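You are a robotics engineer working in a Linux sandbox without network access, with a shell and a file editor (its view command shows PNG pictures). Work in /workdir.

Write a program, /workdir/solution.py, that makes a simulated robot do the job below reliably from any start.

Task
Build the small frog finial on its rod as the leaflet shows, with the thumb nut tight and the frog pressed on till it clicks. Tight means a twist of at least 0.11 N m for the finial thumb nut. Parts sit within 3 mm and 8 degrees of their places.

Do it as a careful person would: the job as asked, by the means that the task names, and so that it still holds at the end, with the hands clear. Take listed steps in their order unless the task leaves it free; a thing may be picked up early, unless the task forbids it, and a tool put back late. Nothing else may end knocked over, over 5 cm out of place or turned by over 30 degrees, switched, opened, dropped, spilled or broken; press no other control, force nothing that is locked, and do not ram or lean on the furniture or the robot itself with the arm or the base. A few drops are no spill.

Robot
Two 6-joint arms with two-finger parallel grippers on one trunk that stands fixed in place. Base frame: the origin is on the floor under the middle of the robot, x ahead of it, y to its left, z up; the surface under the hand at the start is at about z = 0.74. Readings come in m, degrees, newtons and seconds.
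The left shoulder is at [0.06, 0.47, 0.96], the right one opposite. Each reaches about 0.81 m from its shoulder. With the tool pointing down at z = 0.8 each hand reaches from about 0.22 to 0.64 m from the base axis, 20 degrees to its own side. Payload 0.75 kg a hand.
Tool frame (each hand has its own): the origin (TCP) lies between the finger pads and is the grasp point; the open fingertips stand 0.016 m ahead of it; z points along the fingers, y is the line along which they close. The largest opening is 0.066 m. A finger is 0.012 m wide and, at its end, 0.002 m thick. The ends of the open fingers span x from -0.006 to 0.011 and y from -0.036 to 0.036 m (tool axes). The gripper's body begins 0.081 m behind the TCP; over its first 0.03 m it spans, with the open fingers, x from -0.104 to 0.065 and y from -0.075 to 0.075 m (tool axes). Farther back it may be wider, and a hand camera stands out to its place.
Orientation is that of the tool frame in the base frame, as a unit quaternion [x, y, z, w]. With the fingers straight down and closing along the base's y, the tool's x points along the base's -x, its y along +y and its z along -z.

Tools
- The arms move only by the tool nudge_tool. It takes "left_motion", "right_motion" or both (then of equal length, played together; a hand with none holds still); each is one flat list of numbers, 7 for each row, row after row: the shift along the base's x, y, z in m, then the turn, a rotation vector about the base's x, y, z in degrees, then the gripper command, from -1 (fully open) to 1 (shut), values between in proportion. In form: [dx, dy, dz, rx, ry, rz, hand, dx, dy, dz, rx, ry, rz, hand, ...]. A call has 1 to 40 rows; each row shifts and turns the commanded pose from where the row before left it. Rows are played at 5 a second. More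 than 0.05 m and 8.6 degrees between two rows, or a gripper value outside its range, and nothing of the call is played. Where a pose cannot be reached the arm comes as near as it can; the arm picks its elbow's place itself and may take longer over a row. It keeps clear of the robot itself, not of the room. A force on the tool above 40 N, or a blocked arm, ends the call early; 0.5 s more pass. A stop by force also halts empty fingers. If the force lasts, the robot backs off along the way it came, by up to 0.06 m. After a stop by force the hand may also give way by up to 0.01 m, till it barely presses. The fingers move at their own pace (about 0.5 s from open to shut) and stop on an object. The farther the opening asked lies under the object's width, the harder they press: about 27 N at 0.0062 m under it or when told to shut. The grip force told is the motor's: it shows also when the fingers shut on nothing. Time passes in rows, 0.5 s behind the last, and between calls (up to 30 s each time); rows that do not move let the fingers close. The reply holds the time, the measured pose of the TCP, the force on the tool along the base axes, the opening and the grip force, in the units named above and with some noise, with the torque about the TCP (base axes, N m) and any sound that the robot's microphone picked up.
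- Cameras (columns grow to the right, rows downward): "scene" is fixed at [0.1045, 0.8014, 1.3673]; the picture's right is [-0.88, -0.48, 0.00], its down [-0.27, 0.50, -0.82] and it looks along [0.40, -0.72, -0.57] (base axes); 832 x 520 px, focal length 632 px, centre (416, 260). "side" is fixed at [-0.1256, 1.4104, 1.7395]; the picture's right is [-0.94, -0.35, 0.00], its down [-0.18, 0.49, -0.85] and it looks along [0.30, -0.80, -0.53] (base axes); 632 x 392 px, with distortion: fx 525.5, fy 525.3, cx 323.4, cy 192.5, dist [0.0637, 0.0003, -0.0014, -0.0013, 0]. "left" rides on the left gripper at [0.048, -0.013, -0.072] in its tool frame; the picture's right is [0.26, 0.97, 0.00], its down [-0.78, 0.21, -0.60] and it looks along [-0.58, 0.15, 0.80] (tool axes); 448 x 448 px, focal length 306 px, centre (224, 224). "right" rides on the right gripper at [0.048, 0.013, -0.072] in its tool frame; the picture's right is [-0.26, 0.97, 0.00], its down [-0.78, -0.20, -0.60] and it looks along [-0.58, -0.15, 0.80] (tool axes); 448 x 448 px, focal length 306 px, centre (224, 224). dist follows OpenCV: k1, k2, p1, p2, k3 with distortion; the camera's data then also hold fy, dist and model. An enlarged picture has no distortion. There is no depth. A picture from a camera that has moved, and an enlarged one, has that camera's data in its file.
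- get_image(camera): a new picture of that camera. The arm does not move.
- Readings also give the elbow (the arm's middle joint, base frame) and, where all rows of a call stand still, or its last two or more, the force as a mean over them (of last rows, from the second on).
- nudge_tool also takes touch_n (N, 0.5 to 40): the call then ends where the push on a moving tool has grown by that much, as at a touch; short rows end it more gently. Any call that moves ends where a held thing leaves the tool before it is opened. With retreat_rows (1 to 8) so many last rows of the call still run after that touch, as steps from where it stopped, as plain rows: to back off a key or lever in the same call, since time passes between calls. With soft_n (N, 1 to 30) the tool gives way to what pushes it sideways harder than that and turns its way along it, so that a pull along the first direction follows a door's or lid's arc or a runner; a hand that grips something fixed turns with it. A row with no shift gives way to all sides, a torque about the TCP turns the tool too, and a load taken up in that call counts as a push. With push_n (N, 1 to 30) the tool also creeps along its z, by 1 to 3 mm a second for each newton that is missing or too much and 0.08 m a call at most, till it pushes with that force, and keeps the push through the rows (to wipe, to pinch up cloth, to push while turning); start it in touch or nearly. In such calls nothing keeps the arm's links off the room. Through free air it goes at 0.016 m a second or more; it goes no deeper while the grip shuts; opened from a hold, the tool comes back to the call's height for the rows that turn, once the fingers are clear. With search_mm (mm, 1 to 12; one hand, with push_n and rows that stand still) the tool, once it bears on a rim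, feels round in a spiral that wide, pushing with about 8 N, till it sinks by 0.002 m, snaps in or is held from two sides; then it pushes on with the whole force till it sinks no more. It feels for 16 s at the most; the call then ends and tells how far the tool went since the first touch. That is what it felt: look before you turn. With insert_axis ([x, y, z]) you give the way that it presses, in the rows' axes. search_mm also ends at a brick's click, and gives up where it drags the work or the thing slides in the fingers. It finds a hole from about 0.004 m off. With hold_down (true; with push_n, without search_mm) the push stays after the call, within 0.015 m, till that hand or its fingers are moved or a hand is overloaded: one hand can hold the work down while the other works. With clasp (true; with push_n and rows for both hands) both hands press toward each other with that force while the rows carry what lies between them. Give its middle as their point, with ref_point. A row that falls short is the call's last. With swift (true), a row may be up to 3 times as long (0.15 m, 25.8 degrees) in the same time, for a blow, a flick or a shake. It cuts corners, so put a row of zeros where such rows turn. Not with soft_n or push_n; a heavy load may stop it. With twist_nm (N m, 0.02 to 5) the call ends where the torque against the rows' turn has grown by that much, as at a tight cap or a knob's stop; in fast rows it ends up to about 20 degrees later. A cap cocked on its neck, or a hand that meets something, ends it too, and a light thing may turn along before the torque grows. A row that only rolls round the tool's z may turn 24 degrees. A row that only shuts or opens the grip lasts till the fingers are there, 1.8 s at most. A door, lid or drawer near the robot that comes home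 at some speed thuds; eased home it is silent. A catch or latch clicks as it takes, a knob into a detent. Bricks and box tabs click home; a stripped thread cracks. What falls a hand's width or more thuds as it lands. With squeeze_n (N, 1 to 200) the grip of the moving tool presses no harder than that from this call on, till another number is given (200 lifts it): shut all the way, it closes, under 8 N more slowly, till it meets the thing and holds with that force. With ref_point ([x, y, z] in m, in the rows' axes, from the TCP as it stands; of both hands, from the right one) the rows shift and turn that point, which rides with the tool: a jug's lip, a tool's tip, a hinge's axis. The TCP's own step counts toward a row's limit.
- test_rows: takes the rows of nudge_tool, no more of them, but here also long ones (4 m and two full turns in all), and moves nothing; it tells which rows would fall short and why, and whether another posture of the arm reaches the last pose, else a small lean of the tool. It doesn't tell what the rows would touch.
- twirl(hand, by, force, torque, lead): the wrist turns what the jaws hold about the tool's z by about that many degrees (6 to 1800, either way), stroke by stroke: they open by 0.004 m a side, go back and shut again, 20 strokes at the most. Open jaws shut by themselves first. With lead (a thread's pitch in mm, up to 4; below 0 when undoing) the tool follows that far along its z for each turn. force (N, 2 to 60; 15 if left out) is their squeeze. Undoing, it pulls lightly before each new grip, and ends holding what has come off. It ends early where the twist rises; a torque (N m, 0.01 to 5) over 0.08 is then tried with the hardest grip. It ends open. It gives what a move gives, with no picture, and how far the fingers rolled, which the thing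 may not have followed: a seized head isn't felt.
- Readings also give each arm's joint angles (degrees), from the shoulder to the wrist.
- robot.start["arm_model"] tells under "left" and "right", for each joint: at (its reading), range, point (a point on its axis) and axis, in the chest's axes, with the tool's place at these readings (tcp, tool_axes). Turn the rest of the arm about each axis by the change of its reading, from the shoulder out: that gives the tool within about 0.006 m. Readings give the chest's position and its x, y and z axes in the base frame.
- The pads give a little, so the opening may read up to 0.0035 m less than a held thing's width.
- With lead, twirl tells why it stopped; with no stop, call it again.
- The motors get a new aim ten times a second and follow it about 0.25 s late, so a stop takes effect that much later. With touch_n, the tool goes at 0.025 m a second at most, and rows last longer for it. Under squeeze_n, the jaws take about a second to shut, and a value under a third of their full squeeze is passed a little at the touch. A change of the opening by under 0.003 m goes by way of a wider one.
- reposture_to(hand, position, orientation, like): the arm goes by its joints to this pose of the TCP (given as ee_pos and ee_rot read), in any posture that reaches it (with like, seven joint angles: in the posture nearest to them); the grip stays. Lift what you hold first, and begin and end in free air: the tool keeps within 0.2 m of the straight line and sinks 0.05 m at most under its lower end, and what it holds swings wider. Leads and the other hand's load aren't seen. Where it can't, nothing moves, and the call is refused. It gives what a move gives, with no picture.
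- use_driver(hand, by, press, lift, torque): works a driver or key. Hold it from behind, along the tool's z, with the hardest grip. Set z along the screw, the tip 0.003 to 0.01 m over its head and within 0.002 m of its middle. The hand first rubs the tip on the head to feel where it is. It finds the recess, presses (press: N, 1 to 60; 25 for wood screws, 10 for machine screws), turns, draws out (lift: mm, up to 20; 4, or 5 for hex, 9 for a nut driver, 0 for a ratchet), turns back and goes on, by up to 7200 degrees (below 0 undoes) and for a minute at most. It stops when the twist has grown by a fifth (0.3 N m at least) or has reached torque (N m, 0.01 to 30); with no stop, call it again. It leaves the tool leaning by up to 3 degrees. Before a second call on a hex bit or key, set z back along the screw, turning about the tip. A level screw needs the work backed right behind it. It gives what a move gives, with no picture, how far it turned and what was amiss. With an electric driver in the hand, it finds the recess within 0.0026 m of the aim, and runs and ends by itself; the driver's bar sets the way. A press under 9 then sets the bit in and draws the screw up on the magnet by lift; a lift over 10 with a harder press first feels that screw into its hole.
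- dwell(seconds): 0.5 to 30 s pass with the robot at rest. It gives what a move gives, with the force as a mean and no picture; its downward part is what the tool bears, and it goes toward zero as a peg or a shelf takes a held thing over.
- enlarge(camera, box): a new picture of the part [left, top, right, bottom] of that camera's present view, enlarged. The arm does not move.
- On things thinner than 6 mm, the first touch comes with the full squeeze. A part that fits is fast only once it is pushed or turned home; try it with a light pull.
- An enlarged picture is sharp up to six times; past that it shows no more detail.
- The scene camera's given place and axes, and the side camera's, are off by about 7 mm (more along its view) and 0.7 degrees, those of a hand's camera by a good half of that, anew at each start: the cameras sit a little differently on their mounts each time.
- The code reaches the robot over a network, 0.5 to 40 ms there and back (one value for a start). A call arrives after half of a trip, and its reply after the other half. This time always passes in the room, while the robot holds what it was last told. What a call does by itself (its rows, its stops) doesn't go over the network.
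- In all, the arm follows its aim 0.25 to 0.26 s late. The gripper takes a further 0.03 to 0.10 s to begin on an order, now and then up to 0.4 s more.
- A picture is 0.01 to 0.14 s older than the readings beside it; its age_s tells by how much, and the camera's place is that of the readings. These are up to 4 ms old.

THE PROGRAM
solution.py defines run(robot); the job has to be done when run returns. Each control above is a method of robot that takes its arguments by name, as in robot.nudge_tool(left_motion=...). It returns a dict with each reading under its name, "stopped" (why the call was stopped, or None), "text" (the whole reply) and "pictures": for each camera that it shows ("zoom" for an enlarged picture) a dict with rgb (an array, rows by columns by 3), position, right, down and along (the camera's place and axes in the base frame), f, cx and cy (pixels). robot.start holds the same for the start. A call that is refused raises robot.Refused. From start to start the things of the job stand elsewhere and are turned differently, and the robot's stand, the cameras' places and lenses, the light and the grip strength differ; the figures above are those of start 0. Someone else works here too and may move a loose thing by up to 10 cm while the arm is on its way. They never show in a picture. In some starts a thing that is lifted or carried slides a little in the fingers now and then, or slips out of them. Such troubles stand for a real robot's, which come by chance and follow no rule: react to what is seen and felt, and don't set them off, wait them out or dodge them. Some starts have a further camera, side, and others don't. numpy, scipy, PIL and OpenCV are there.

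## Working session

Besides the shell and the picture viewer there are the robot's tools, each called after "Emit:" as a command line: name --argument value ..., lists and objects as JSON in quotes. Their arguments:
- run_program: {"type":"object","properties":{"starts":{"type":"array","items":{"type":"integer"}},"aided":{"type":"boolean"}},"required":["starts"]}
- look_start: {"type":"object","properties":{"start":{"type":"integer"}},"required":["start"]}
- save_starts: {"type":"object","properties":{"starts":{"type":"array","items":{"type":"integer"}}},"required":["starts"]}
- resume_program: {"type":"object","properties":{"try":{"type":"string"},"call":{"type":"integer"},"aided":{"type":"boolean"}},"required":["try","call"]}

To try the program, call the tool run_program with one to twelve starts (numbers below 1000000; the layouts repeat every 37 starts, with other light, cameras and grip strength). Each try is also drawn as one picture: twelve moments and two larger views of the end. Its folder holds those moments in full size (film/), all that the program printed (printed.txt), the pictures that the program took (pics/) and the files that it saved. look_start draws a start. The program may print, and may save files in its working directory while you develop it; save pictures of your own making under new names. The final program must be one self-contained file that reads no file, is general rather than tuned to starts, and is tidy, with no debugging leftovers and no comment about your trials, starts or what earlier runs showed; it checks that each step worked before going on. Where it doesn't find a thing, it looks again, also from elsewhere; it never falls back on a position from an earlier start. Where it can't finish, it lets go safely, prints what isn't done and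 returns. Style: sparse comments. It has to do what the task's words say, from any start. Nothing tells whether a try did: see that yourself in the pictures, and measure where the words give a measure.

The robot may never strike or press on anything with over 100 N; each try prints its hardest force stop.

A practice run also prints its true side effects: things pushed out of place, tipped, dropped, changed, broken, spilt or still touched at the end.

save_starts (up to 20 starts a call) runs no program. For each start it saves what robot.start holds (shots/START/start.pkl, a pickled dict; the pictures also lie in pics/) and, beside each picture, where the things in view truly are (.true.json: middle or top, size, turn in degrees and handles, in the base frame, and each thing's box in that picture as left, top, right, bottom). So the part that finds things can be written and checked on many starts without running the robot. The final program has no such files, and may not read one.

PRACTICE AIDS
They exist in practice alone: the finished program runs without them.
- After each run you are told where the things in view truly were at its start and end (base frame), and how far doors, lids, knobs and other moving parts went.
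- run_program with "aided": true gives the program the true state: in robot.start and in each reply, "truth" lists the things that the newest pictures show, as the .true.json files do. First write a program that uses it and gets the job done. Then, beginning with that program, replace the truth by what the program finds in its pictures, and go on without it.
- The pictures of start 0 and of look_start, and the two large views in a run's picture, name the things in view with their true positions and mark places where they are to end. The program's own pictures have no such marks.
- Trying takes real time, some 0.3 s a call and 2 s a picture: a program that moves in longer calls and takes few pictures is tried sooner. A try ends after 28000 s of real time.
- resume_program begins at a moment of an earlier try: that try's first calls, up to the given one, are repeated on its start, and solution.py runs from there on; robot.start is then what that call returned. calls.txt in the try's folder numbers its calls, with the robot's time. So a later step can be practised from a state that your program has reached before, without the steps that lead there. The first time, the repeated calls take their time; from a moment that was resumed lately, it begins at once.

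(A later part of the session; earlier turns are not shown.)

```bash
cd /workdir && cat src/a_cam.py src/f_parts.py src/g_fit.py src/h_room.py src/e_fingers.py
```

```text
import itertools

import cv2
import numpy as np
from numpy.linalg import inv, norm
from scipy.optimize import least_squares
from scipy.spatial.transform import Rotation

UP = np.array([0.0, 0.0, 1.0])
BOARD_Z = 0.749
BOARD_HALF = np.array([0.175, 0.35])
CELL = 0.05
GRID_PHASE = np.array([0.0, 0.025])


def turn(vector):
    return cv2.Rodrigues(np.asarray(vector, float))[0]


def turn_of(matrix):
    return Rotation.from_matrix(matrix).as_rotvec()


def unit(v):
    return v / (norm(v, axis=-1, keepdims=True) + 1e-12)


def pose(position, rotation=np.eye(3)):
    T = np.eye(4)
    T[:3, :3], T[:3, 3] = rotation, position
    return T


def apply(T, points):
    return np.asarray(points) @ T[:3, :3].T + T[:3, 3]


def moved(T, x):
    return pose(T[:3, 3] + x[:3], turn(x[3:]) @ T[:3, :3])


def raised(T, height):
    return pose(T[:3, 3] + height * UP, T[:3, :3])


def difference(A, B):
    return np.r_[A[:3, 3] - B[:3, 3], turn_of(A[:3, :3] @ B[:3, :3].T)]


def wrap(x, period):
    return (x + period / 2) % period - period / 2


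def sample(image, uv):
    uv = np.asarray(uv, np.float32) - 0.5
    flat = uv.reshape(-1, 2)
    wide = np.resize(flat, (len(flat) // 1000 + 1, 1000, 2))
    out = cv2.remap(image, wide, None, cv2.INTER_LINEAR, borderMode=cv2.BORDER_REPLICATE)
    return out.reshape(-1, *image.shape[2:])[:len(flat)].reshape(uv.shape[:-1] + image.shape[2:])


class View:
    """A picture with its camera; T is the camera's pose, read at first and later corrected."""

    def __init__(self, picture):
        self.rgb = np.asarray(picture["rgb"], np.float32)
        self.logs = np.log(self.rgb + 8)
        self.soft = cv2.GaussianBlur(self.logs, (0, 0), 1.0) @ CONTRAST
        self.f = float(picture["f"])
        self.c = np.array([picture["cx"], picture["cy"]], float)
        u, _, vt = np.linalg.svd(np.array([picture[k] for k in ("right", "down", "along")], float).T)
        self.read = pose(picture["position"], u @ vt)
        self.T = self.read.copy()
        self.size = np.array(self.rgb.shape[1::-1])
        self.covers = []

    def project(self, points, T=None):
        T = self.T if T is None else T
        p = (np.asarray(points) - T[:3, 3]) @ T[:3, :3]
        return self.c + self.f * p[..., :2] / np.maximum(p[..., 2:], 1e-4)

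    def rays(self, uv, T=None):
        T = self.T if T is None else T
        xy = (np.asarray(uv, float) - self.c) / self.f
        return np.concatenate([xy, np.ones_like(xy[..., :1])], -1) @ T[:3, :3].T

    def on_level(self, uv, z, T=None):
        T = self.T if T is None else T
        d = self.rays(uv, T)
        return T[:3, 3] + d * (z - T[2, 3]) / np.minimum(d[..., 2:], -1e-3)

    def inside(self, uv, margin=0):
        return np.all((uv > margin) & (uv < self.size - margin), -1)


ANGLES = np.linspace(0, 2 * np.pi, 72, endpoint=False)


def ring(radius, z):
    return np.c_[radius * np.cos(ANGLES), radius * np.sin(ANGLES), np.full(len(ANGLES), z)]


def within(polygon, uv):
    """How far the points lie inside a convex polygon (below zero: outside)."""
    edge = unit(np.roll(polygon, -1, 0) - polygon)
    depth = edge[:, 0] * (uv[:, None, 1] - polygon[:, 1]) - edge[:, 1] * (uv[:, None, 0] - polygon[:, 0])
    return depth.min(1)


def hull(uv):
    return cv2.convexHull(uv.astype(np.float32), returnPoints=False)[:, 0]


def finger_polygons(view):
    if not hasattr(view, "fingers"):
        view.fingers = []
        for side in (1, -1):
            uv = view.project(np.vstack([finger_corners(view.gap, side, b) for b in (0, 0.06)]), view.arm.eye)
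            view.fingers.append(uv[hull(uv)])
    return view.fingers


def in_sight(view, uv, margin=2.0):
    seen = view.inside(uv, margin + 1)
    for polygon in finger_polygons(view) + view.covers:
        seen &= within(polygon, uv) < -margin * view.f / 306
    return seen


def shadow(shape, T, view):
    uv = view.project(apply(T, shape.cloud))
    return uv[hull(uv)]


class Turned:
    """A turned part: convex pieces, each a list of (radius, height) in mm, with a bore of that radius."""

    def __init__(self, name, colour, bore, *pieces):
        self.name, self.colour, self.bore = name, colour, bore / 1000
        pieces = [np.array(piece) / 1000 for piece in pieces]
        self.radius, self.height = np.vstack(pieces).max(0)
        self.pieces = [np.vstack([ring(*rz) for rz in piece]) for piece in pieces]
        self.cloud = np.vstack(self.pieces)

    def outline(self, T, view, count=100):
        """Points on the silhouette, in the part's frame, and their outward normals in the picture."""
        polygons, found = [], []
        for piece in self.pieces:
            uv = view.project(apply(T, piece))
            corners = hull(uv)
            polygons.append(uv[corners])
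            corners = np.r_[corners, corners[0]]
            way = np.r_[0, np.cumsum(norm(np.diff(uv[corners], axis=0), axis=1))]
            at = (np.arange(count) + 0.5) / count * way[-1]
            points = np.array([np.interp(at, way, piece[corners, k]) for k in range(3)]).T
            uv = view.project(apply(T, points))
            found.append((points, unit(np.roll(uv, -1, 0) - np.roll(uv, 1, 0)) @ [[0, -1], [1, 0]], uv))
        for k, (points, normals, uv) in enumerate(found):
            free = np.all([within(p, uv) < 0 for j, p in enumerate(polygons) if j != k] + [np.ones(count, bool)], 0)
            found[k] = points[free], normals[free]
        return tuple(np.vstack(column) for column in zip(*found))

    def rim(self, T, view):
        """The same for the bore's upper rim."""
        points = ring(self.bore, self.height)[::2]
        uv = view.project(apply(T, points))
        normals = unit(np.roll(uv, -1, 0) - np.roll(uv, 1, 0)) @ [[0, -1], [1, 0]]
        normals *= np.sign(((uv.mean(0) - uv) * normals).sum(1))[:, None]
        facing = unit(view.T[:3, 3] - apply(T, [0, 0, self.height])) @ T[:3, 2]
        keep = len(points) if self.bore and facing > 0.3 else 0
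        return points[:keep], normals[:keep]

    def edges(self, T, view):
        return tuple(np.vstack(column) for column in zip(self.outline(T, view), self.rim(T, view)))


class Figure:
    """A mirror-symmetric figure of rounded limbs, each from one ball (x, y, z, radius in mm) to another."""

    def __init__(self, name, colour, *limbs):
        self.name, self.colour, self.bore = name, colour, 0.0
        half = np.vstack([np.linspace(limb[:4], limb[4:], 7) for limb in limbs]) / 1000
        balls = np.vstack([half, half * [1, -1, 1, 1]])
        self.centres, self.radii = balls[:, :3], balls[:, 3]
        spokes = unit(np.array(list(itertools.product((-1, 0, 1), repeat=3))))
        self.cloud = (self.centres[::3, None] + self.radii[::3, None, None] * spokes).reshape(-1, 3)
        self.cloud[:, 2] = np.maximum(self.cloud[:, 2], 0)
        self.radius, self.height = norm(self.cloud[:, :2], axis=1).max(), self.cloud[:, 2].max()

    def edges(self, T, view):
        camera = apply(inv(T), view.T[:3, 3])
        sight = unit(self.centres - camera)
        u = unit(np.cross(sight, [0.3, 0.5, 0.1]))
        out = u[:, None] * np.cos(ANGLES[::3, None]) + np.cross(sight, u)[:, None] * np.sin(ANGLES[::3, None])
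        points = (self.centres[:, None] + self.radii[:, None, None] * out).reshape(-1, 3)
        gap = norm(self.centres - camera, axis=1) ** 2 - (unit(points - camera) @ (self.centres - camera).T) ** 2
        free = np.all(gap > (self.radii - 0.00005) ** 2, 1) & (points[:, 2] > 0)
        points, out = points[free], out.reshape(-1, 3)[free]
        uv = view.project(apply(T, points))
        kept = np.unique(np.round(uv * norm(camera) / view.f / 0.0016), axis=0, return_index=True)[1]
        return points[kept], unit(view.project(apply(T, points + 0.0002 * out)) - uv)[kept]


SPHERE = [(np.sqrt(28 ** 2 - (z - 25) ** 2), z) for z in 25 + 28 * np.sin(np.linspace(-1.104, 1.104, 17))]
PLINTH = Turned("plinth disc", "cream", 4.5, [(28, 0), (29, 1), (29, 8.4), (27.6, 9.8), (24.3, 12)])
SPOOL = Turned("waisted spool", "green", 4.5, [(22, 0), (23, 1), (23, 5), (14.5, 11)],
               [(13.2, 11), (13.2, 19)], [(14.5, 19), (23, 25), (23, 29), (22, 30)])
BEAD = Turned("bead ring", "blue", 4.5, [(14, 0), (17, 1.7), (18, 3.3), (18, 6.7), (17, 8.3), (14, 10)])
CUP = Turned("flared cup", "orange", 4.5, [(15, 0), (22, 7), (22, 15), (21, 16)])
BALL = Turned("finial ball", "green", 4.5, SPHERE)
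COLLAR = Turned("neck collar", "cream", 4.5, [(16, 0), (17, 1), (17, 9), (12, 14)])
NUT = Turned("thumb nut", "brass", 4.2, [(12.3, 0), (13.3, 1), (13.3, 10), (12, 11)])
PAD = Turned("lily pad", "teal", 3.5, [(24, 0), (29, 2), (29, 7.5), (27.5, 8.7), (20, 9)])
FOOT = Turned("foot", "green", 0, [(53, 0), (54.8, 1.8), (54.8, 11), (52.6, 12.7)],
              [(4, 20), (4, 156), (3, 158)], [(3, 158), (3, 182.7), (1.7, 184.6)])
FROG = Figure("frog", "green",
              (-7.5, -0.5, 10.2, 13.0, 2.8, 0.7, 21.5, 12.2), (3.6, 0.4, 27.5, 10.7, 14.5, 0.0, 29.3, 6.5),
              (8.5, 5.0, 32.9, 4.4, 8.1, 6.9, 36.0, 4.6), (-13.8, 10.9, 7.0, 6.9, -0.9, 17.7, 10.6, 5.5),
              (-0.2, 18.3, 9.9, 3.8, -10.4, 16.6, 3.0, 4.0), (-9.5, 17.4, 2.4, 2.8, 5.2, 19.9, 1.6, 2.4),
              (7.6, 9.6, 19.1, 4.8, 13.4, 10.7, 5.5, 3.0), (13.7, 12.0, 2.0, 1.2, 20.2, 15.0, 1.5, 1.6),
              (14.5, 10.0, 2.6, 1.2, 19.9, 11.0, 1.4, 1.9), (13.7, 9.0, 2.0, 1.0, 20.4, 6.9, 1.5, 1.4),
              (-9.8, 0.0, 7.7, 10.0, -12.5, 9.2, 8.0, 7.8), (4.9, 0.4, 17.2, 9.3, 5.7, 6.1, 19.2, 7.7))


CONTRAST = np.array([[0.35, 0.35, 0.35], [1, -1, 0], [0, -1, 1]], np.float32).T


def contour(shape, T, view):
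    points, normals = shape.edges(T, view)
    seen = in_sight(view, view.project(apply(T, points)))
    return points[seen], normals[seen]


def search_shape(shape, T, views, span):
    """The shift of T within span, along each axis, that lays the shape's contour best on edges."""
    step = 1.6 * min(norm(v.T[:3, 3] - T[:3, 3]) / v.f for v in views)
    axes = [np.linspace(-s, s, 2 * int(min(s / step, 30 if span[2] == 0 else 10)) + 1) for s in span]
    shifts = np.array(np.meshgrid(*[a - a.mean() for a in axes])).reshape(3, -1).T
    score = -0.5 * np.sum(np.square(shifts / (np.array(span) + 1e-9)), 1)
    for view in views:
        points, normals = contour(shape, T, view)
        if len(points):
            uv = view.project(apply(T, points[::2]) + shifts[:, None])
            across, along = (norm(sample(view.soft, uv + d) - sample(view.soft, uv - d), axis=2)
                             for d in (1.5 * normals[::2], 1.5 * normals[::2] @ [[0, 1], [-1, 0]]))
            score += ((across - along) / (across + along + 0.12)).sum(1)
    return pose(T[:3, 3] + shifts[score.argmax()], T[:3, :3])


def nearest_edges(view, uv, normals, reach):
    """Offset along each normal to the likeliest edge, and that edge's clearness from 0 to 1."""
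    steps = np.arange(-reach - 1, reach + 1.1, 0.25)
    profile = sample(view.rgb, uv[:, None] + steps[:, None] * normals[:, None])
    slope = norm((profile[:, 6:] - profile[:, :-6]) @ CONTRAST, axis=2) / (profile.mean((1, 2))[:, None] + 15)
    slope = cv2.GaussianBlur(slope, (7, 1), 1.5)
    low, peak, high, steps = slope[:, :-2], slope[:, 1:-1], slope[:, 2:], steps[4:-4]
    clear = np.where((peak > low) & (peak >= high), peak ** 2 / (peak ** 2 + 0.07 ** 2), 0)
    best = np.arange(len(uv)), np.argmax(clear * peak ** 0.3 * np.exp(-np.square(steps / reach)), 1)
    fine = 0.125 * (high - low)[best] / np.maximum((2 * peak - low - high)[best], 1e-6)
    return steps[best[1]] + np.clip(fine, -0.25, 0.25), clear[best]


def fit_shape(shape, T, views, spread, span=None):
    """Pose of the shape by its edges, moved from T as far as spread allows; and the share of edges met."""
    first, spread = T, np.maximum(spread, 1e-7)
    if span is not None:
        T = search_shape(shape, T, views, span)
    for reach in (4, 3, 3, 2, 2, 2):
        rows = []
        for view in views:
            points, normals = contour(shape, T, view)
            if len(points):
                uv = view.project(apply(T, points))
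                J = [((view.project(apply(moved(T, e), points)) - uv) * normals).sum(1) / 1e-5 for e in np.eye(6) * 1e-5]
                rows.append(np.column_stack([*J, *nearest_edges(view, uv, normals, reach)]))
        if sum(map(len, rows)) < 20:
            return T, 0.0
        rows = np.vstack(rows)
        J, offset, clear = rows[:, :6] * spread, rows[:, 6], rows[:, 7]
        gone, x = difference(T, first) / spread, np.zeros(6)
        for _ in range(4):
            w = clear / (1 + np.square((offset - J @ x) / (0.3 * reach))) ** 2
            x = np.linalg.solve(J.T @ (J * w[:, None]) + np.eye(6), J.T @ (w * offset) - gone)
        T = moved(T, x * spread)
    return T, float(np.mean(clear * np.exp(-np.square(offset - J @ x))))


def block(*spans):
    axes = [np.linspace(a, b, int((b - a) / 0.015) + 2) for a, b in spans]
    return np.array(np.meshgrid(*axes)).reshape(3, -1).T


PALM = np.vstack([block((-0.03, 0.03), (-0.075, 0.075), (-0.11, -0.081)),
                  block((-0.112, -0.03), (-0.024, 0.024), (-0.125, -0.092)),
                  block((0.03, 0.07), (-0.035, 0.035), (-0.1, -0.067))])
LINK_RADIUS = 0.038
EASE = np.array([0.2, 0.2, 0.44, 0.2, 0.2, 0.2])


def apart(points, posts):
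    """Least distance of the points from upright cylinders given as x, y, radius, top."""
    side = norm(points[:, None, :2] - posts[:, :2], axis=2) - posts[:, 2]
    return np.hypot(np.maximum(side, 0), np.maximum(points[:, None, 2] - posts[:, 3], 0)).min()


def room(arm, T, gap, posts, load=None):
    """How far the arm, with its tool at T, and what it holds stay from the posts, the board and the leaflet."""
    fingers = [finger_corners(gap, side, back) for side in (1, -1) for back in np.arange(0, 0.09, 0.012)]
    fingers = apply(T, np.vstack(fingers + ([] if load is None else [load])))
    palm, wrist = apply(T, PALM), apply(T, [0, 0, -HAND])
    q = arm.joints_for(T)
    elbow = arm.shoulder() + UPPER * (about(2, q[0]) @ about(1, q[1] + KINK))[:, 2]
    links = np.vstack([np.linspace(apply(T, [0, 0, -0.13]), wrist, 5), np.linspace(wrist, elbow, 16)])
    leaflet = np.min(0.2 + 0.5 * (palm[:, 2] - BOARD_Z) - palm[:, 0])
    return min(apart(fingers, posts), apart(palm, posts) - 0.005, apart(links, posts) - LINK_RADIUS,
               palm[:, 2].min() - BOARD_Z, leaflet)


def strain(arm, T):
    """A cost that grows as the joints near their limits, and is infinite beyond them."""
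    q = arm.joints_for(T)
    spare = np.minimum(q - LIMITS[0], LIMITS[1] - q)
    return np.inf if spare.min() < 0 else np.sum(np.maximum(1 - spare / EASE, 0) ** 2) + 0.1 * abs(q[3]) + 0.05 * abs(q[5])


def overhead(arm, T, height):
    """T at that height or more, drawn towards the shoulder until it is in reach."""
    T = raised(T, max(height - T[2, 3], 0))
    back = unit((arm.shoulder() - T[:3, 3]) * [1, 1, 0])
    for _ in range(30):
        if arm.joints_for(T)[2] > LIMITS[0, 2] + 0.1:
            break
        T = pose(T[:3, 3] + 0.01 * back, T[:3, :3])
    return T


def route(arm, goal, posts, load=None):
    """Poses to pass on a free way to the goal."""
    start, gap = arm.tool(), arm.value("finger_gap")
    need = min(0.025, *(room(arm, T, gap, posts, load) - 0.004 for T in (start, goal)))
    best = -1, None
    for height in (0.0, 0.88, 1.0, 1.04):
        a, b = overhead(arm, start, height), overhead(arm, goal, height)
        heading = arm.heading((a[:3, 3] + b[:3, 3]) / 2)
        home = pose(np.r_[(arm.shoulder() + about(2, heading) @ [0.38, 0, 0])[:2], max(height, 0.9)], tool_axes(heading))
        for via in ([a], [b], [a, b], [a, home, b]):
            stops = [start] + [T for T in via if min(norm(T - start), norm(T - goal)) > 0.001] + [goal]
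            path = [q for T0, T1 in zip(stops, stops[1:]) for q in arm.path(T0, T1, 0.15)[1:]]
            if np.all((np.array(path) > LIMITS[0] - 0.1) & (np.array(path) < LIMITS[1] + 0.03)):
                free = min(room(arm, arm.tool(q), gap, posts, load) for q in path)
                if free >= need:
                    return stops[1:]
                best = max(best, (free, stops[1:]), key=lambda option: option[0])
    if best[0] < 0.5 * need:
        raise Trouble(f"no free way was found for the {arm.name} arm")
    return best[1]


TIP = np.array([0.0032, 0.0, 0.0146])


def finger_corners(gap, side, back):
    """Section of a finger, so far behind its tip: inner near, inner far, outer far, outer near corner."""
    near, far = 0.005 + 0.186 * back, -0.005 - 0.361 * back
    inner, outer = gap / 2 - 0.0002 + 0.1 * back, gap / 2 + 0.0016 + 0.466 * back
    return TIP + [[x, side * y, -back] for x, y in ((near, inner), (far, inner), (far, outer), (near, outer))]


def calibrate_fingers(arm, views):
    """Place the hand's camera against its open fingers, which stay dark while the ground behind them changes."""
    view = views[0]
    image = cv2.GaussianBlur(np.mean([v.rgb.mean(2) for v in views], 0), (0, 0), 0.6)
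    starts, ends, middles = [], [], []
    for side in (1, -1):
        tip, back = finger_corners(view.gap, side, 0), finger_corners(view.gap, side, 0.03)
        for a, b, n in ((tip[0], tip[1], 12), (tip[1], back[1], 24), (tip[3], back[3], 24)):
            t = np.linspace(0.1, 0.9, n)[:, None]
            starts += [a + t * (b - a)]
            ends += [a + (t + 0.01) * (b - a)]
            middles += [np.tile((tip.mean(0) + back.mean(0)) / 2, (n, 1))]
    starts, ends, middles = map(np.vstack, (starts, ends, middles))
    first = pose(arm.mount[:3, 3], turn(arm.errors[15:]) @ arm.mount[:3, :3])
    uv = view.project(starts, first)
    normal = unit(view.project(ends, first) - uv) @ [[0, 1], [-1, 0]]
    normal *= np.sign(((uv - view.project(middles, first)) * normal).sum(1))[:, None]
    shifts = np.mgrid[-11:12, -11:12, -11:12].reshape(3, -1).T * 0.001
    uv = view.project(starts[::3] - shifts[:, None], first)
    contrast = np.log(sample(image, uv + 3 * normal[::3]) + 8) - np.log(sample(image, uv - 3 * normal[::3]) + 8)
    x = np.r_[shifts[np.minimum(contrast, 0.7).mean(1).argmax()], 0, 0, 0]
    for reach in (5, 3, 2):
        uv, steps = view.project(starts, moved(first, x)), np.arange(-reach, reach + 0.01, 0.1)
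        at = uv[:, None] + steps[:, None] * normal[:, None]
        slope = sample(image, at + 0.7 * normal[:, None]) - sample(image, at - 0.7 * normal[:, None])
        edge = uv + steps[slope.argmax(1), None] * normal
        fit = least_squares(lambda x: np.r_[((view.project(starts, moved(first, x)) - edge) * normal).sum(1), x[3:] / 0.005],
                            x, loss="soft_l1", f_scale=0.3, x_scale=[0.001] * 3 + [0.01] * 3)
        x = fit.x
    if np.percentile(np.abs(fit.fun), 80) > 0.8:
        raise Trouble(f"the {arm.name} hand's fingers were not made out in its pictures")
    arm.eye = moved(first, x)
    return x, np.percentile(np.abs(fit.fun), 80)
```

```bash
cd /workdir && cat src/b_grid.py src/c_kin.py dev/common.py dev/b.sh dev/r.sh dev/kv.py; cat tmp/t13.py
```

```text
def tint(logs):
    return logs - logs.mean(-1, keepdims=True)


def board_colour(view):
    """Log colour of the board's grey in this picture, or None where too little of it shows."""
    uv = np.mgrid[2:view.size[0]:4, 2:view.size[1]:4].reshape(2, -1).T
    p = view.on_level(uv, BOARD_Z)
    logs = sample(view.logs, uv[np.all(np.abs(p[:, :2]) < BOARD_HALF - 0.02, 1)])
    logs = logs[(logs.mean(1) > np.log(55)) & (np.ptp(logs, axis=1) < 0.55)]
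    if len(logs) < 150:
        return None
    t = tint(logs[::len(logs) // 500 + 1])
    crowd = (norm(t[:, None] - t, axis=2) < 0.04).sum(1) * np.where(t[:, 0] - t[:, 2] > 0.2, 0.1, 1)
    return np.median(logs[norm(tint(logs) - t[crowd.argmax()], axis=1) < 0.06], 0)


def ridge_points(view, margin):
    """Points and directions of thin bright lines on an even grey ground."""
    grey = cv2.GaussianBlur(view.logs.mean(2), (0, 0), 1.1)
    gy, gx = np.gradient(grey)
    gxy, gxx = np.gradient(gx)
    gyy = np.gradient(gy, axis=0)
    bend = (gxx + gyy) / 2 - np.hypot((gxx - gyy) / 2, gxy)
    angle = 0.5 * np.arctan2(-2 * gxy, gyy - gxx)
    nx, ny = np.cos(angle), np.sin(angle)
    shift = (gx * nx + gy * ny) / np.maximum(-bend, 1e-6)
    v, u = np.nonzero((bend < -0.003) & (np.abs(shift) < 0.55))
    n = np.c_[nx[v, u], ny[v, u]]
    uv = np.c_[u, v] + 0.5 + shift[v, u, None] * n
    soft = cv2.GaussianBlur(view.logs, (0, 0), 1.0)
    a, b, a2, b2 = (sample(soft, uv + k * n) for k in (3.5, -3.5, 6, -6))
    side = (a + b) / 2
    rise = sample(soft, uv).mean(1) - side.mean(1)
    uneven = np.max([np.abs(p - q).mean(1) for p, q in ((a, b), (a, a2), (b, b2))], 0)
    good = ((rise > 0.012) & (rise < 0.3) & (uneven < 0.02 + 0.5 * rise) & (side.mean(1) > np.log(45))
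            & (norm(tint(side - view.grey), axis=1) < 0.13) & view.inside(uv, 4)
            & np.all(np.abs(view.on_level(uv, BOARD_Z)[:, :2]) < BOARD_HALF + margin, 1))
    return uv[good], n[good] @ [[0, 1], [-1, 0]]


def grid_lines(view, uv, along, T, slack):
    """For each ridge point, the board axis across its line, or -1."""
    p = view.on_level(uv, BOARD_Z, T)
    d = unit(view.on_level(uv + along, BOARD_Z, T) - p)
    near = norm(p - T[:3, 3], axis=1) < 3.6 * (T[2, 3] - BOARD_Z)
    return np.where(near & (np.abs(d[:, :2]).min(1) < slack), np.abs(d[:, :2]).argmin(1), -1)


def search_grid(view, uv, along, span):
    """The camera pose near view.T under which the ridge points repeat best with the grid's pitch."""
    axis = grid_lines(view, uv, along, view.T, 0.3)
    sets = [view.rays(uv[axis == k]) for k in (0, 1)]
    sets = [s[::len(s) // 300 + 1] for s in sets]
    if min(map(len, sets)) < 15:
        return None
    steps = np.radians(np.arange(-span, span + 0.1, 1.5))
    turns = np.array([turn(w) for w in itertools.product(steps, repeat=3)]).astype(np.float32)
    heights = (view.T[2, 3] - BOARD_Z + np.arange(-3, 3.1, 0.75) * (0.002 + span / 1500)).astype(np.float32)
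    waves = []
    for k, rays in enumerate(sets):
        rays = rays.T.astype(np.float32)
        slope = turns[:, k] @ rays / np.maximum(-turns[:, 2] @ rays, 0.05)
        phase = slope[:, None] * (heights[:, None] * np.float32(2 * np.pi / CELL))
        waves.append(np.cos(phase).mean(2) + 1j * np.sin(phase).mean(2))
    i, j = np.unravel_index(np.argmax(np.abs(waves[0]) + np.abs(waves[1])), waves[0].shape)
    T = pose(view.T[:3, 3], turns[i] @ view.T[:3, :3])
    T[2, 3] = BOARD_Z + heights[j]
    for k in (0, 1):
        T[k, 3] += wrap(GRID_PHASE[k] - np.angle(waves[k][i, j]) * CELL / (2 * np.pi) - T[k, 3], CELL)
    return T


def fit_grid(view, span):
    """The camera's pose over the board's printed grid, with its 6 x 6 information; None if unclear."""
    uv, along = ridge_points(view, 0.15 if span > 3 else 0.0)
    T = search_grid(view, uv, along, span) if len(uv) > 60 else None
    if T is None:
        return None
    prior = np.diag(1 / np.r_[[0.01] * 3, [0.05] * 3] ** 2)
    for scale in (5, 4, 3, 2, 1.5, 1, 0.7, 0.6, 0.5, 0.5):
        axis = grid_lines(view, uv, along, T, 0.25)
        q, k = uv[axis >= 0], axis[axis >= 0]
        row = np.arange(len(q))
        if len(q) < 40:
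            return None

        def across(points, camera):
            return view.on_level(points, BOARD_Z, camera)[row, k] - GRID_PHASE[k]

        x = across(q, T)
        pixel = np.hypot(across(q + [1, 0], T) - x, across(q + [0, 1], T) - x) + 1e-9
        r = wrap(x, CELL) / pixel
        J = np.array([(across(q, moved(T, e)) - x) / 1e-5 / pixel for e in np.eye(6) * 1e-5]).T
        w = np.clip(1 - (r / (2.5 * scale)) ** 2, 0, 1) ** 2
        info = J.T @ (J * w[:, None])
        T = moved(T, -np.linalg.solve(info + prior, J.T @ (w * r)))
    lines = [np.unique(np.round(x[(w > 0.5) & (k == a)] / CELL), return_counts=True)[1] for a in (0, 1)]
    counts = [int((n >= 15).sum()) for n in lines]
    if min(counts) < 2 or sum(counts) < 5 or w.mean() < 0.55:
        return None
    return T, info


SIDE = {"left": 1, "right": -1}
UPPER, KINK, FORE, HAND = 0.3059, np.arctan(0.2), 0.3, 0.2
LIMITS = np.radians([[-170, -98, 28, -170, 14, -168], [170, 66, 172, 170, 121, 168]])


def about(axis, angle):
    return turn(np.eye(3)[axis] * angle)


def tool_axes(heading, tilt=0.0, roll=0.0):
    """Fingers down, then leant forward by tilt towards heading, and rolled about themselves."""
    return about(2, heading) @ about(1, np.pi - tilt) @ about(2, roll)


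class Kinematics:
    """Joints: waist, shoulder, elbow, forearm roll, wrist pitch, wrist roll."""

    def __init__(self, shoulder):
        self.shoulder = np.asarray(shoulder, float)

    def forward(self, q):
        waist = about(2, q[0])
        fore = waist @ about(1, q[1] + q[2])
        R = fore @ about(2, q[3]) @ about(1, q[4]) @ about(2, q[5])
        elbow = self.shoulder + UPPER * (waist @ about(1, q[1] + KINK))[:, 2]
        return pose(elbow + FORE * fore[:, 2] + HAND * R[:, 2], R)

    def joints(self, T):
        d = T[:3, 3] - HAND * T[:3, 2] - self.shoulder
        span = norm(d)
        bend = np.arccos(np.clip((span ** 2 - UPPER ** 2 - FORE ** 2) / (2 * UPPER * FORE), -1, 1))
        upper = np.arctan2(np.hypot(*d[:2]), d[2]) - np.arctan2(FORE * np.sin(bend), UPPER + FORE * np.cos(bend))
        waist = np.arctan2(d[1], d[0])
        W = (about(2, waist) @ about(1, upper + bend)).T @ T[:3, :3]
        wrist = np.arctan2(W[1, 2], W[0, 2]), np.arccos(np.clip(W[2, 2], -1, 1)), np.arctan2(W[2, 1], -W[2, 0])
        return np.array([waist, upper - KINK, bend + KINK, *wrist])

    def heading(self, point):
        return np.arctan2(point[1] - self.shoulder[1], point[0] - self.shoulder[0])

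import pickle
np.set_printoptions(suppress=True,linewidth=170,precision=2)
KEEP=[]
def keep(tag,v,**k):
    KEEP.append(dict(tag=tag,rgb=v.rgb.astype(np.uint8),f=v.f,c=v.c,T=v.T,gap=v.gap,arm=v.arm.name,fixed=v.fixed,grey=v.grey,eye=v.arm.eye,mount=v.arm.mount,tools={n:a.tool() for n,a in v.arm.rig.arms.items()},**k)); return v
def dump(): pickle.dump(KEEP,open('keep.pkl','wb')); pickle.dump(LOG,open('log.pkl','wb'))
def park0(a):
    a.glide(pose([*a.tool()[:2,3],max(1.02,a.tool()[2,3])],a.tool()[:3,:3]))
    p=a.shoulder()+[.27,-.05*a.side,.1]; a.glide(pose(p,tool_axes(a.heading(p))))
def boot(robot):
    rig=Rig(robot)
    truth={t['name']:t for t in robot.start['truth']}
    B=np.array(truth['finial project board']['centre'])*[1,1,0]
    for a in rig.arms.values():
        a.origin=B.copy(); v=a.view(robot.start['pictures'][a.name]); a.locate(v); keep('start',v)
    for a in rig.arms.values(): park0(a)
    for a in rig.arms.values():
        vs=[]
        for p,hd,tilt,roll in (((-.13,.25,1.05),0,0,0),((-.13,.05,1.05),0,0,0),((-.1,.15,1.0),-.8,.3,0),((-.05,.1,1.0),-.7,0,-.8),((0,.25,1.0),-.5,-.2,1.2)):
            a.glide(pose(np.multiply(p,[1,a.side,1]),tool_axes(hd*a.side,tilt,roll*a.side))); vs.append(keep('survey',a.look()))
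        print('fingers',calibrate_fingers(a,vs),a.errors[12:])
        park0(a)
    yaw=np.mean([a.errors[5] for a in rig.arms.values()])
    rig.toW=lambda c: about(2,yaw)@(np.array(c)-B)
    rig.truth=truth
    return rig
def aim(a,target,dist,heading,tilt,roll=0):
    R=tool_axes(heading,tilt,roll); return pose(np.asarray(target)-R@(a.eye[:3,3]+a.eye[:3,2]*dist),R)

def settle(a,T,n=4,tol=.0008):
    for i in range(n):
        a.glide(T); e=difference(a.tool(),T)
        if norm(e[:2])<tol and abs(e[2])<2*tol: break
    return e*1e3
def up(T,dz): return moved(T,np.r_[0,0,dz,0,0,0])
def grasp_pose(a,xy,tipz,tilt,roll=0):
    R=tool_axes(a.heading(xy),tilt,roll); return pose(np.r_[xy[:2],BOARD_Z+tipz]-R@TIP,R)
TIPZ={'plinth disc':.002,'waisted spool':.02,'bead ring':.0015,'flared cup':.004,'finial ball':.019,'neck collar':.002,'lily pad':.0015,'finial thumb nut':.002,'little frog':.003}
def from_dir(a,target,dist,azimuth,polar):
    """camera looks at target along azimuth, polar angle from straight down"""
    R=tool_axes(azimuth,polar-0.64)@about(2,0.26*a.side)
    return pose(np.asarray(target)-R@(a.eye[:3,3]+a.eye[:3,2]*dist),R)
def bodyclear(T,rod):
    P=apply(T,[[x,y,z] for x in(-.104,-.05,0,.075) for y in(-.075,0,.075) for z in(-.06,-.11,-.2)]+[[0,0,0]])
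    d=norm(P[:,:2]-rod[:2],axis=1); return np.min(np.where(P[:,2]<.97,d,1))
_call=Rig.call
def call2(self,control,**k):
    r=_call(self,control,**k)
    if hasattr(self,'truth'):
        for t in r.get('truth') or []: self.truth[t['name']]=t
    return r
Rig.call=call2
def say(a,tag):
    s=a.rig.state; extra=[l for l in s['text'].split('\n') if not l.startswith(('left_','right_','chest','time','left joints','right joints'))]
    print(tag,'t',s['time'],'tcp',a.tool()[:3,3]*1e3,'lag',difference(a.reading(),a.command)[:3]*1e3,'F',s.get(a.name+'_mean force',a.value('wrist_force')),'M',a.value('wrist_torque'),'gap',a.value('finger_gap'),a.value('grasp_force'),s['stopped'],extra)
def cmd(a,d,n=1,rest=2,**o):
    return a.play([moved(a.command,np.r_[d,0,0,0]*(k+1)/n) for k in range(n)],rest,**o)

def zoom(self, points, margin=0.15):
    uv = View.project(self.last_view, points, self.camera_at(self.q()))
    size = self.last_view.size
    half = np.clip(np.ptp(uv, axis=0).max() * (0.5 + margin), size[0] / 12, size[0] / 2)
    middle = np.clip((uv.min(0) + uv.max(0)) / 2, half, size - half)
    box = [int(v) for v in np.r_[middle - half, middle + half]]
    return self.view(self.rig.robot.enlarge(camera=self.name, box=box)["pictures"]["zoom"])

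Arm.zoom=zoom
NOTES=[]
def note(tag,*a):
    out=[]
    for i,x in enumerate(a):
        if isinstance(x,View):
            keep(tag,x,part=a[i+1].name,P=a[i+2],covers=x.covers); out.append(f'[{len(KEEP)-1} {"fix" if x.fixed else "NOFIX"} {np.round(getattr(x,"miss",[np.zeros(6)])[0][:3]*1e3,1)}]')
        elif isinstance(x,(Turned,Figure)) or (isinstance(x,np.ndarray) and x.shape==(4,4)): pass
        elif isinstance(x,(float,np.floating)): out.append(round(float(x),4))
        else: out.append(x)
    print(tag,*out)
TRUE={'plinth disc':PLINTH,'waisted spool':SPOOL,'bead ring':BEAD,'flared cup':CUP,'finial ball':BALL,'neck collar':COLLAR,'finial thumb nut':NUT,'lily pad':PAD,'weighted finial foot':FOOT,'little frog':FROG}
def tplace(J,P):
    t=J.rig.truth[next(n for n in TRUE if TRUE[n] is P)]
    return pose([*J.rig.toW(t['centre'])[:2],BOARD_Z],about(2,np.radians(t['yaw']-90)))
def bootjob(robot):
    J=Job(Counter(robot)); J.scene=robot.start['pictures']['scene']; J.rig.truth={t['name']:t for t in robot.start['truth']}
    for v in J.get_bearings(): keep('survey',v)
    B=np.array(J.rig.truth['finial project board']['centre'])*[1,1,0]; yaw=np.mean([a.errors[5] for a in J.arms]); J.B=B
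    J.rig.toW=lambda c: about(2,yaw)@(np.array(c)-B)
    for a in J.arms: print(a.name,'board centre error',(a.shoulder()-J.rig.toW(a.kin.shoulder))*1e3,a.fixes)
    for P in TRUE.values(): J.places[P]=tplace(J,P)
    return J
def shot(J,z0,z1):
    v=View(J.scene); B=J.B; c=J.places[FOOT][:3,3]*[1,1,0]+B
    uv=v.project([c+[0,0,z0],c+[0,0,z1]]); m=uv.mean(0); h=max(np.ptp(uv,axis=0).max()*.6,45)
    r=J.rig.robot.enlarge(camera='scene',box=[int(x) for x in np.clip(np.r_[m-[h*1.6,h],m+[h*1.6,h]],0,[832,520,832,520])])
_play=Arm.play
VERB=[0]; LOG=[]
def play2(self,poses,rest=0,**o):
    t=self.rig.state['time']; poses=list(poses); stop=_play(self,poses,rest,**o); r=self.rig.state; LOG.append((self.name,self.way.copy(),self.kin.joints(self.command),self.q(),self.value('joint angles'),len(poses),self.grip))
    d=difference(self.reading(),self.command)
    extra=[l for l in r['text'].split('\n') if not l.startswith(('left_','right_','chest','time','left joints','right joints'))]
    if VERB[0] or stop or extra or norm(d[:3])>.04: print('      play',self.name[0],len(poses)+rest,round(r['time']-t,1),d[:3]*1e3,np.degrees(d[3:]),'q',np.degrees(self.q()).round(1),'cmd',np.degrees(self.kin.joints(self.command)).round(1),extra,stop)
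    return stop
Arm.play=play2
import base64
PN={p.name:p for p in ORDER+[FOOT]}
class Counter:
    def __init__(s,r,n=0): s.r=r; s.n=n; s.start=r.start; s.Refused=r.Refused
    def __getattr__(s,k):
        f=getattr(s.r,k)
        def g(**a):
            s.n+=1; return f(**a)
        return g
def ckpt(J,name,**extra):
    A={n:{k:v for k,v in a.__dict__.items() if k not in('rig','kin','last_view')}|{'sh':a.kin.shoulder} for n,a in J.rig.arms.items()}
    st={k:v for k,v in J.rig.state.items() if k not in('pictures',)}
    d=dict(load=J.load and (J.load[0].name,J.load[1].name,J.load[2]),arms=A,places={p.name:T for p,T in J.places.items()},built=[p.name for p in J.built],B=getattr(J,'B',None),n=J.rig.robot.n,state=st,truth=getattr(J.rig,'truth',{}),scene={k:v for k,v in J.scene.items() if k!='rgb'},extra=extra)
    pickle.dump(d,open(name+'.pkl','wb')); print('CKPT',name,'call',J.rig.robot.n)
def restore(robot,d):
    robot=Counter(robot,d['n']); J=Job.__new__(Job); J.rig=rig=Rig.__new__(Rig); rig.robot=robot; rig.state=d['state']|dict(robot.start); rig.arms={}; rig.clicks=0; J.load=None
    for n,x in d['arms'].items():
        a=Arm.__new__(Arm); a.way=np.zeros(6); a.bias=np.zeros(6); a.__dict__.update(x); a.rig=rig; a.kin=Kinematics(x['sh']); rig.arms[n]=a
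    J.arms=list(rig.arms.values()); J.places={PN[k]:T for k,T in d['places'].items()}; J.built=[PN[k] for k in d['built']]; J.B=d['B']; rig.truth=d['truth']; J.scene=d['scene']|{'rgb':np.zeros((520,832,3))}
    if d.get('load'): n,p,h=d['load']; J.load=(rig.arms[n],PN[p],h)
    yaw=np.mean([a.errors[5] for a in J.arms]); rig.toW=lambda c: about(2,yaw)@(np.array(c)-J.B)
    return J,d['extra']

def tru(J,a):
    [J.rig.truth.update({t['name']:t}) for t in a.rig.robot.get_image(camera=a.name).get('truth',[])]; t=J.rig.truth['finial thumb nut']; f=J.rig.truth['weighted finial foot']; return t['centre'],t['yaw'],f['yaw'],f['tilt'],J.rig.truth['neck collar']['yaw']
#!/bin/bash
# build solution.py from src + optional test script
cd /workdir; cat src/*.py "$@" > solution.py; python3 -m py_compile solution.py
#!/bin/bash
# build a resume test: r.sh ckpt.pkl test.py
cd /workdir; python3 - "$1" <<'P' > tmp/ck.py
import sys,base64,pickle
b=open(sys.argv[1],'rb').read(); print('CK=pickle.loads(base64.b64decode(%r))'%base64.b64encode(b)); print('resume at call',pickle.loads(b)['n'],file=sys.stderr)
P
dev/b.sh dev/common.py tmp/ck.py "${@:2}"
exec(open('dev/ld.py').read())
# usage: kv.py run idx...   (c suffix = crop)
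K=unkeep(glob.glob(f'runs/{sys.argv[1]}*/keep.pkl')[0]); PN={p.name:p for p in ORDER+[FOOT]}; ims=[]
for a in sys.argv[2:]:
    v=K[int(a.rstrip('c'))]
    if hasattr(v,'P'): ims.append(draw(v,[(PN[v.part],v.P)],None if a.endswith('c') else (np.array([224,224]),224)))
    else: ims.append(u8(v))
mont(ims,'tmp/a.png',min(4,len(ims)),400,labels=sys.argv[2:])
def get(J,P):
    for k in range(3):
        c,a,tilt,h=J.plan(P,J.places[P]); print('==',P.name,a.name,np.degrees(tilt),c)
        try: J.pick(P,a,tilt,h); return a,tilt
        except Trouble as e:
            print('TROUBLE',e); a.set_gap(OPEN); a.look(); J.places[P]=tplace(J,P)
def run(robot):
  J,X=restore(robot,CK); a=J.rig.arms[X['arm']]
  try:
    a.glide(raised(a.tool(),.05),.06); a.aim_gap(OPEN)
    f=J.places[FOOT]; v=J.see_foot(a); J.height_on_rod(NUT,v,SEAT[NUT],.004)
    P=PAD; a,tilt=get(J,P)
    axes=J.thread(tilt); J.slide_down(axes,tilt); J.let_go(ROD_TOP+.015); J.built.append(P)
    v=J.see_foot(a); rise=J.height_on_rod(P,v,SEAT[P],.008)
    a,tilt=get(J,FROG); held=J.load[2]
    axes=tool_axes(J.threading(FROG,a,tilt)[1],tilt)
    J.travel(a,J.over_rod(held,axes,ROD_TOP+.022),apply(held,FROG.cloud[::5])); J.in_hand(a.look()); J.hover(axes); held=J.load[2]
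    ckpt(J,'hover',axes=axes,tilt=tilt); shot(J,.88,.98)
    for d in (3,6,9,12,15,20,25,30,35,40):
        a.glide(J.over_rod(held,axes,J.held_level()-.004) if 0 else J.over_rod(held,axes,ROD_TOP-d/1e3),.02,0)
        say(a,f'down {d} {(a.tool()@held-J.on_rod(ROD_TOP))[:3,3]*1e3}')
        if J.rig.clicks: break
    shot(J,.88,.98); J.in_hand(a.look()); J.let_go(ROD_TOP+.05); shot(J,.88,.98)
  finally: dump()
```

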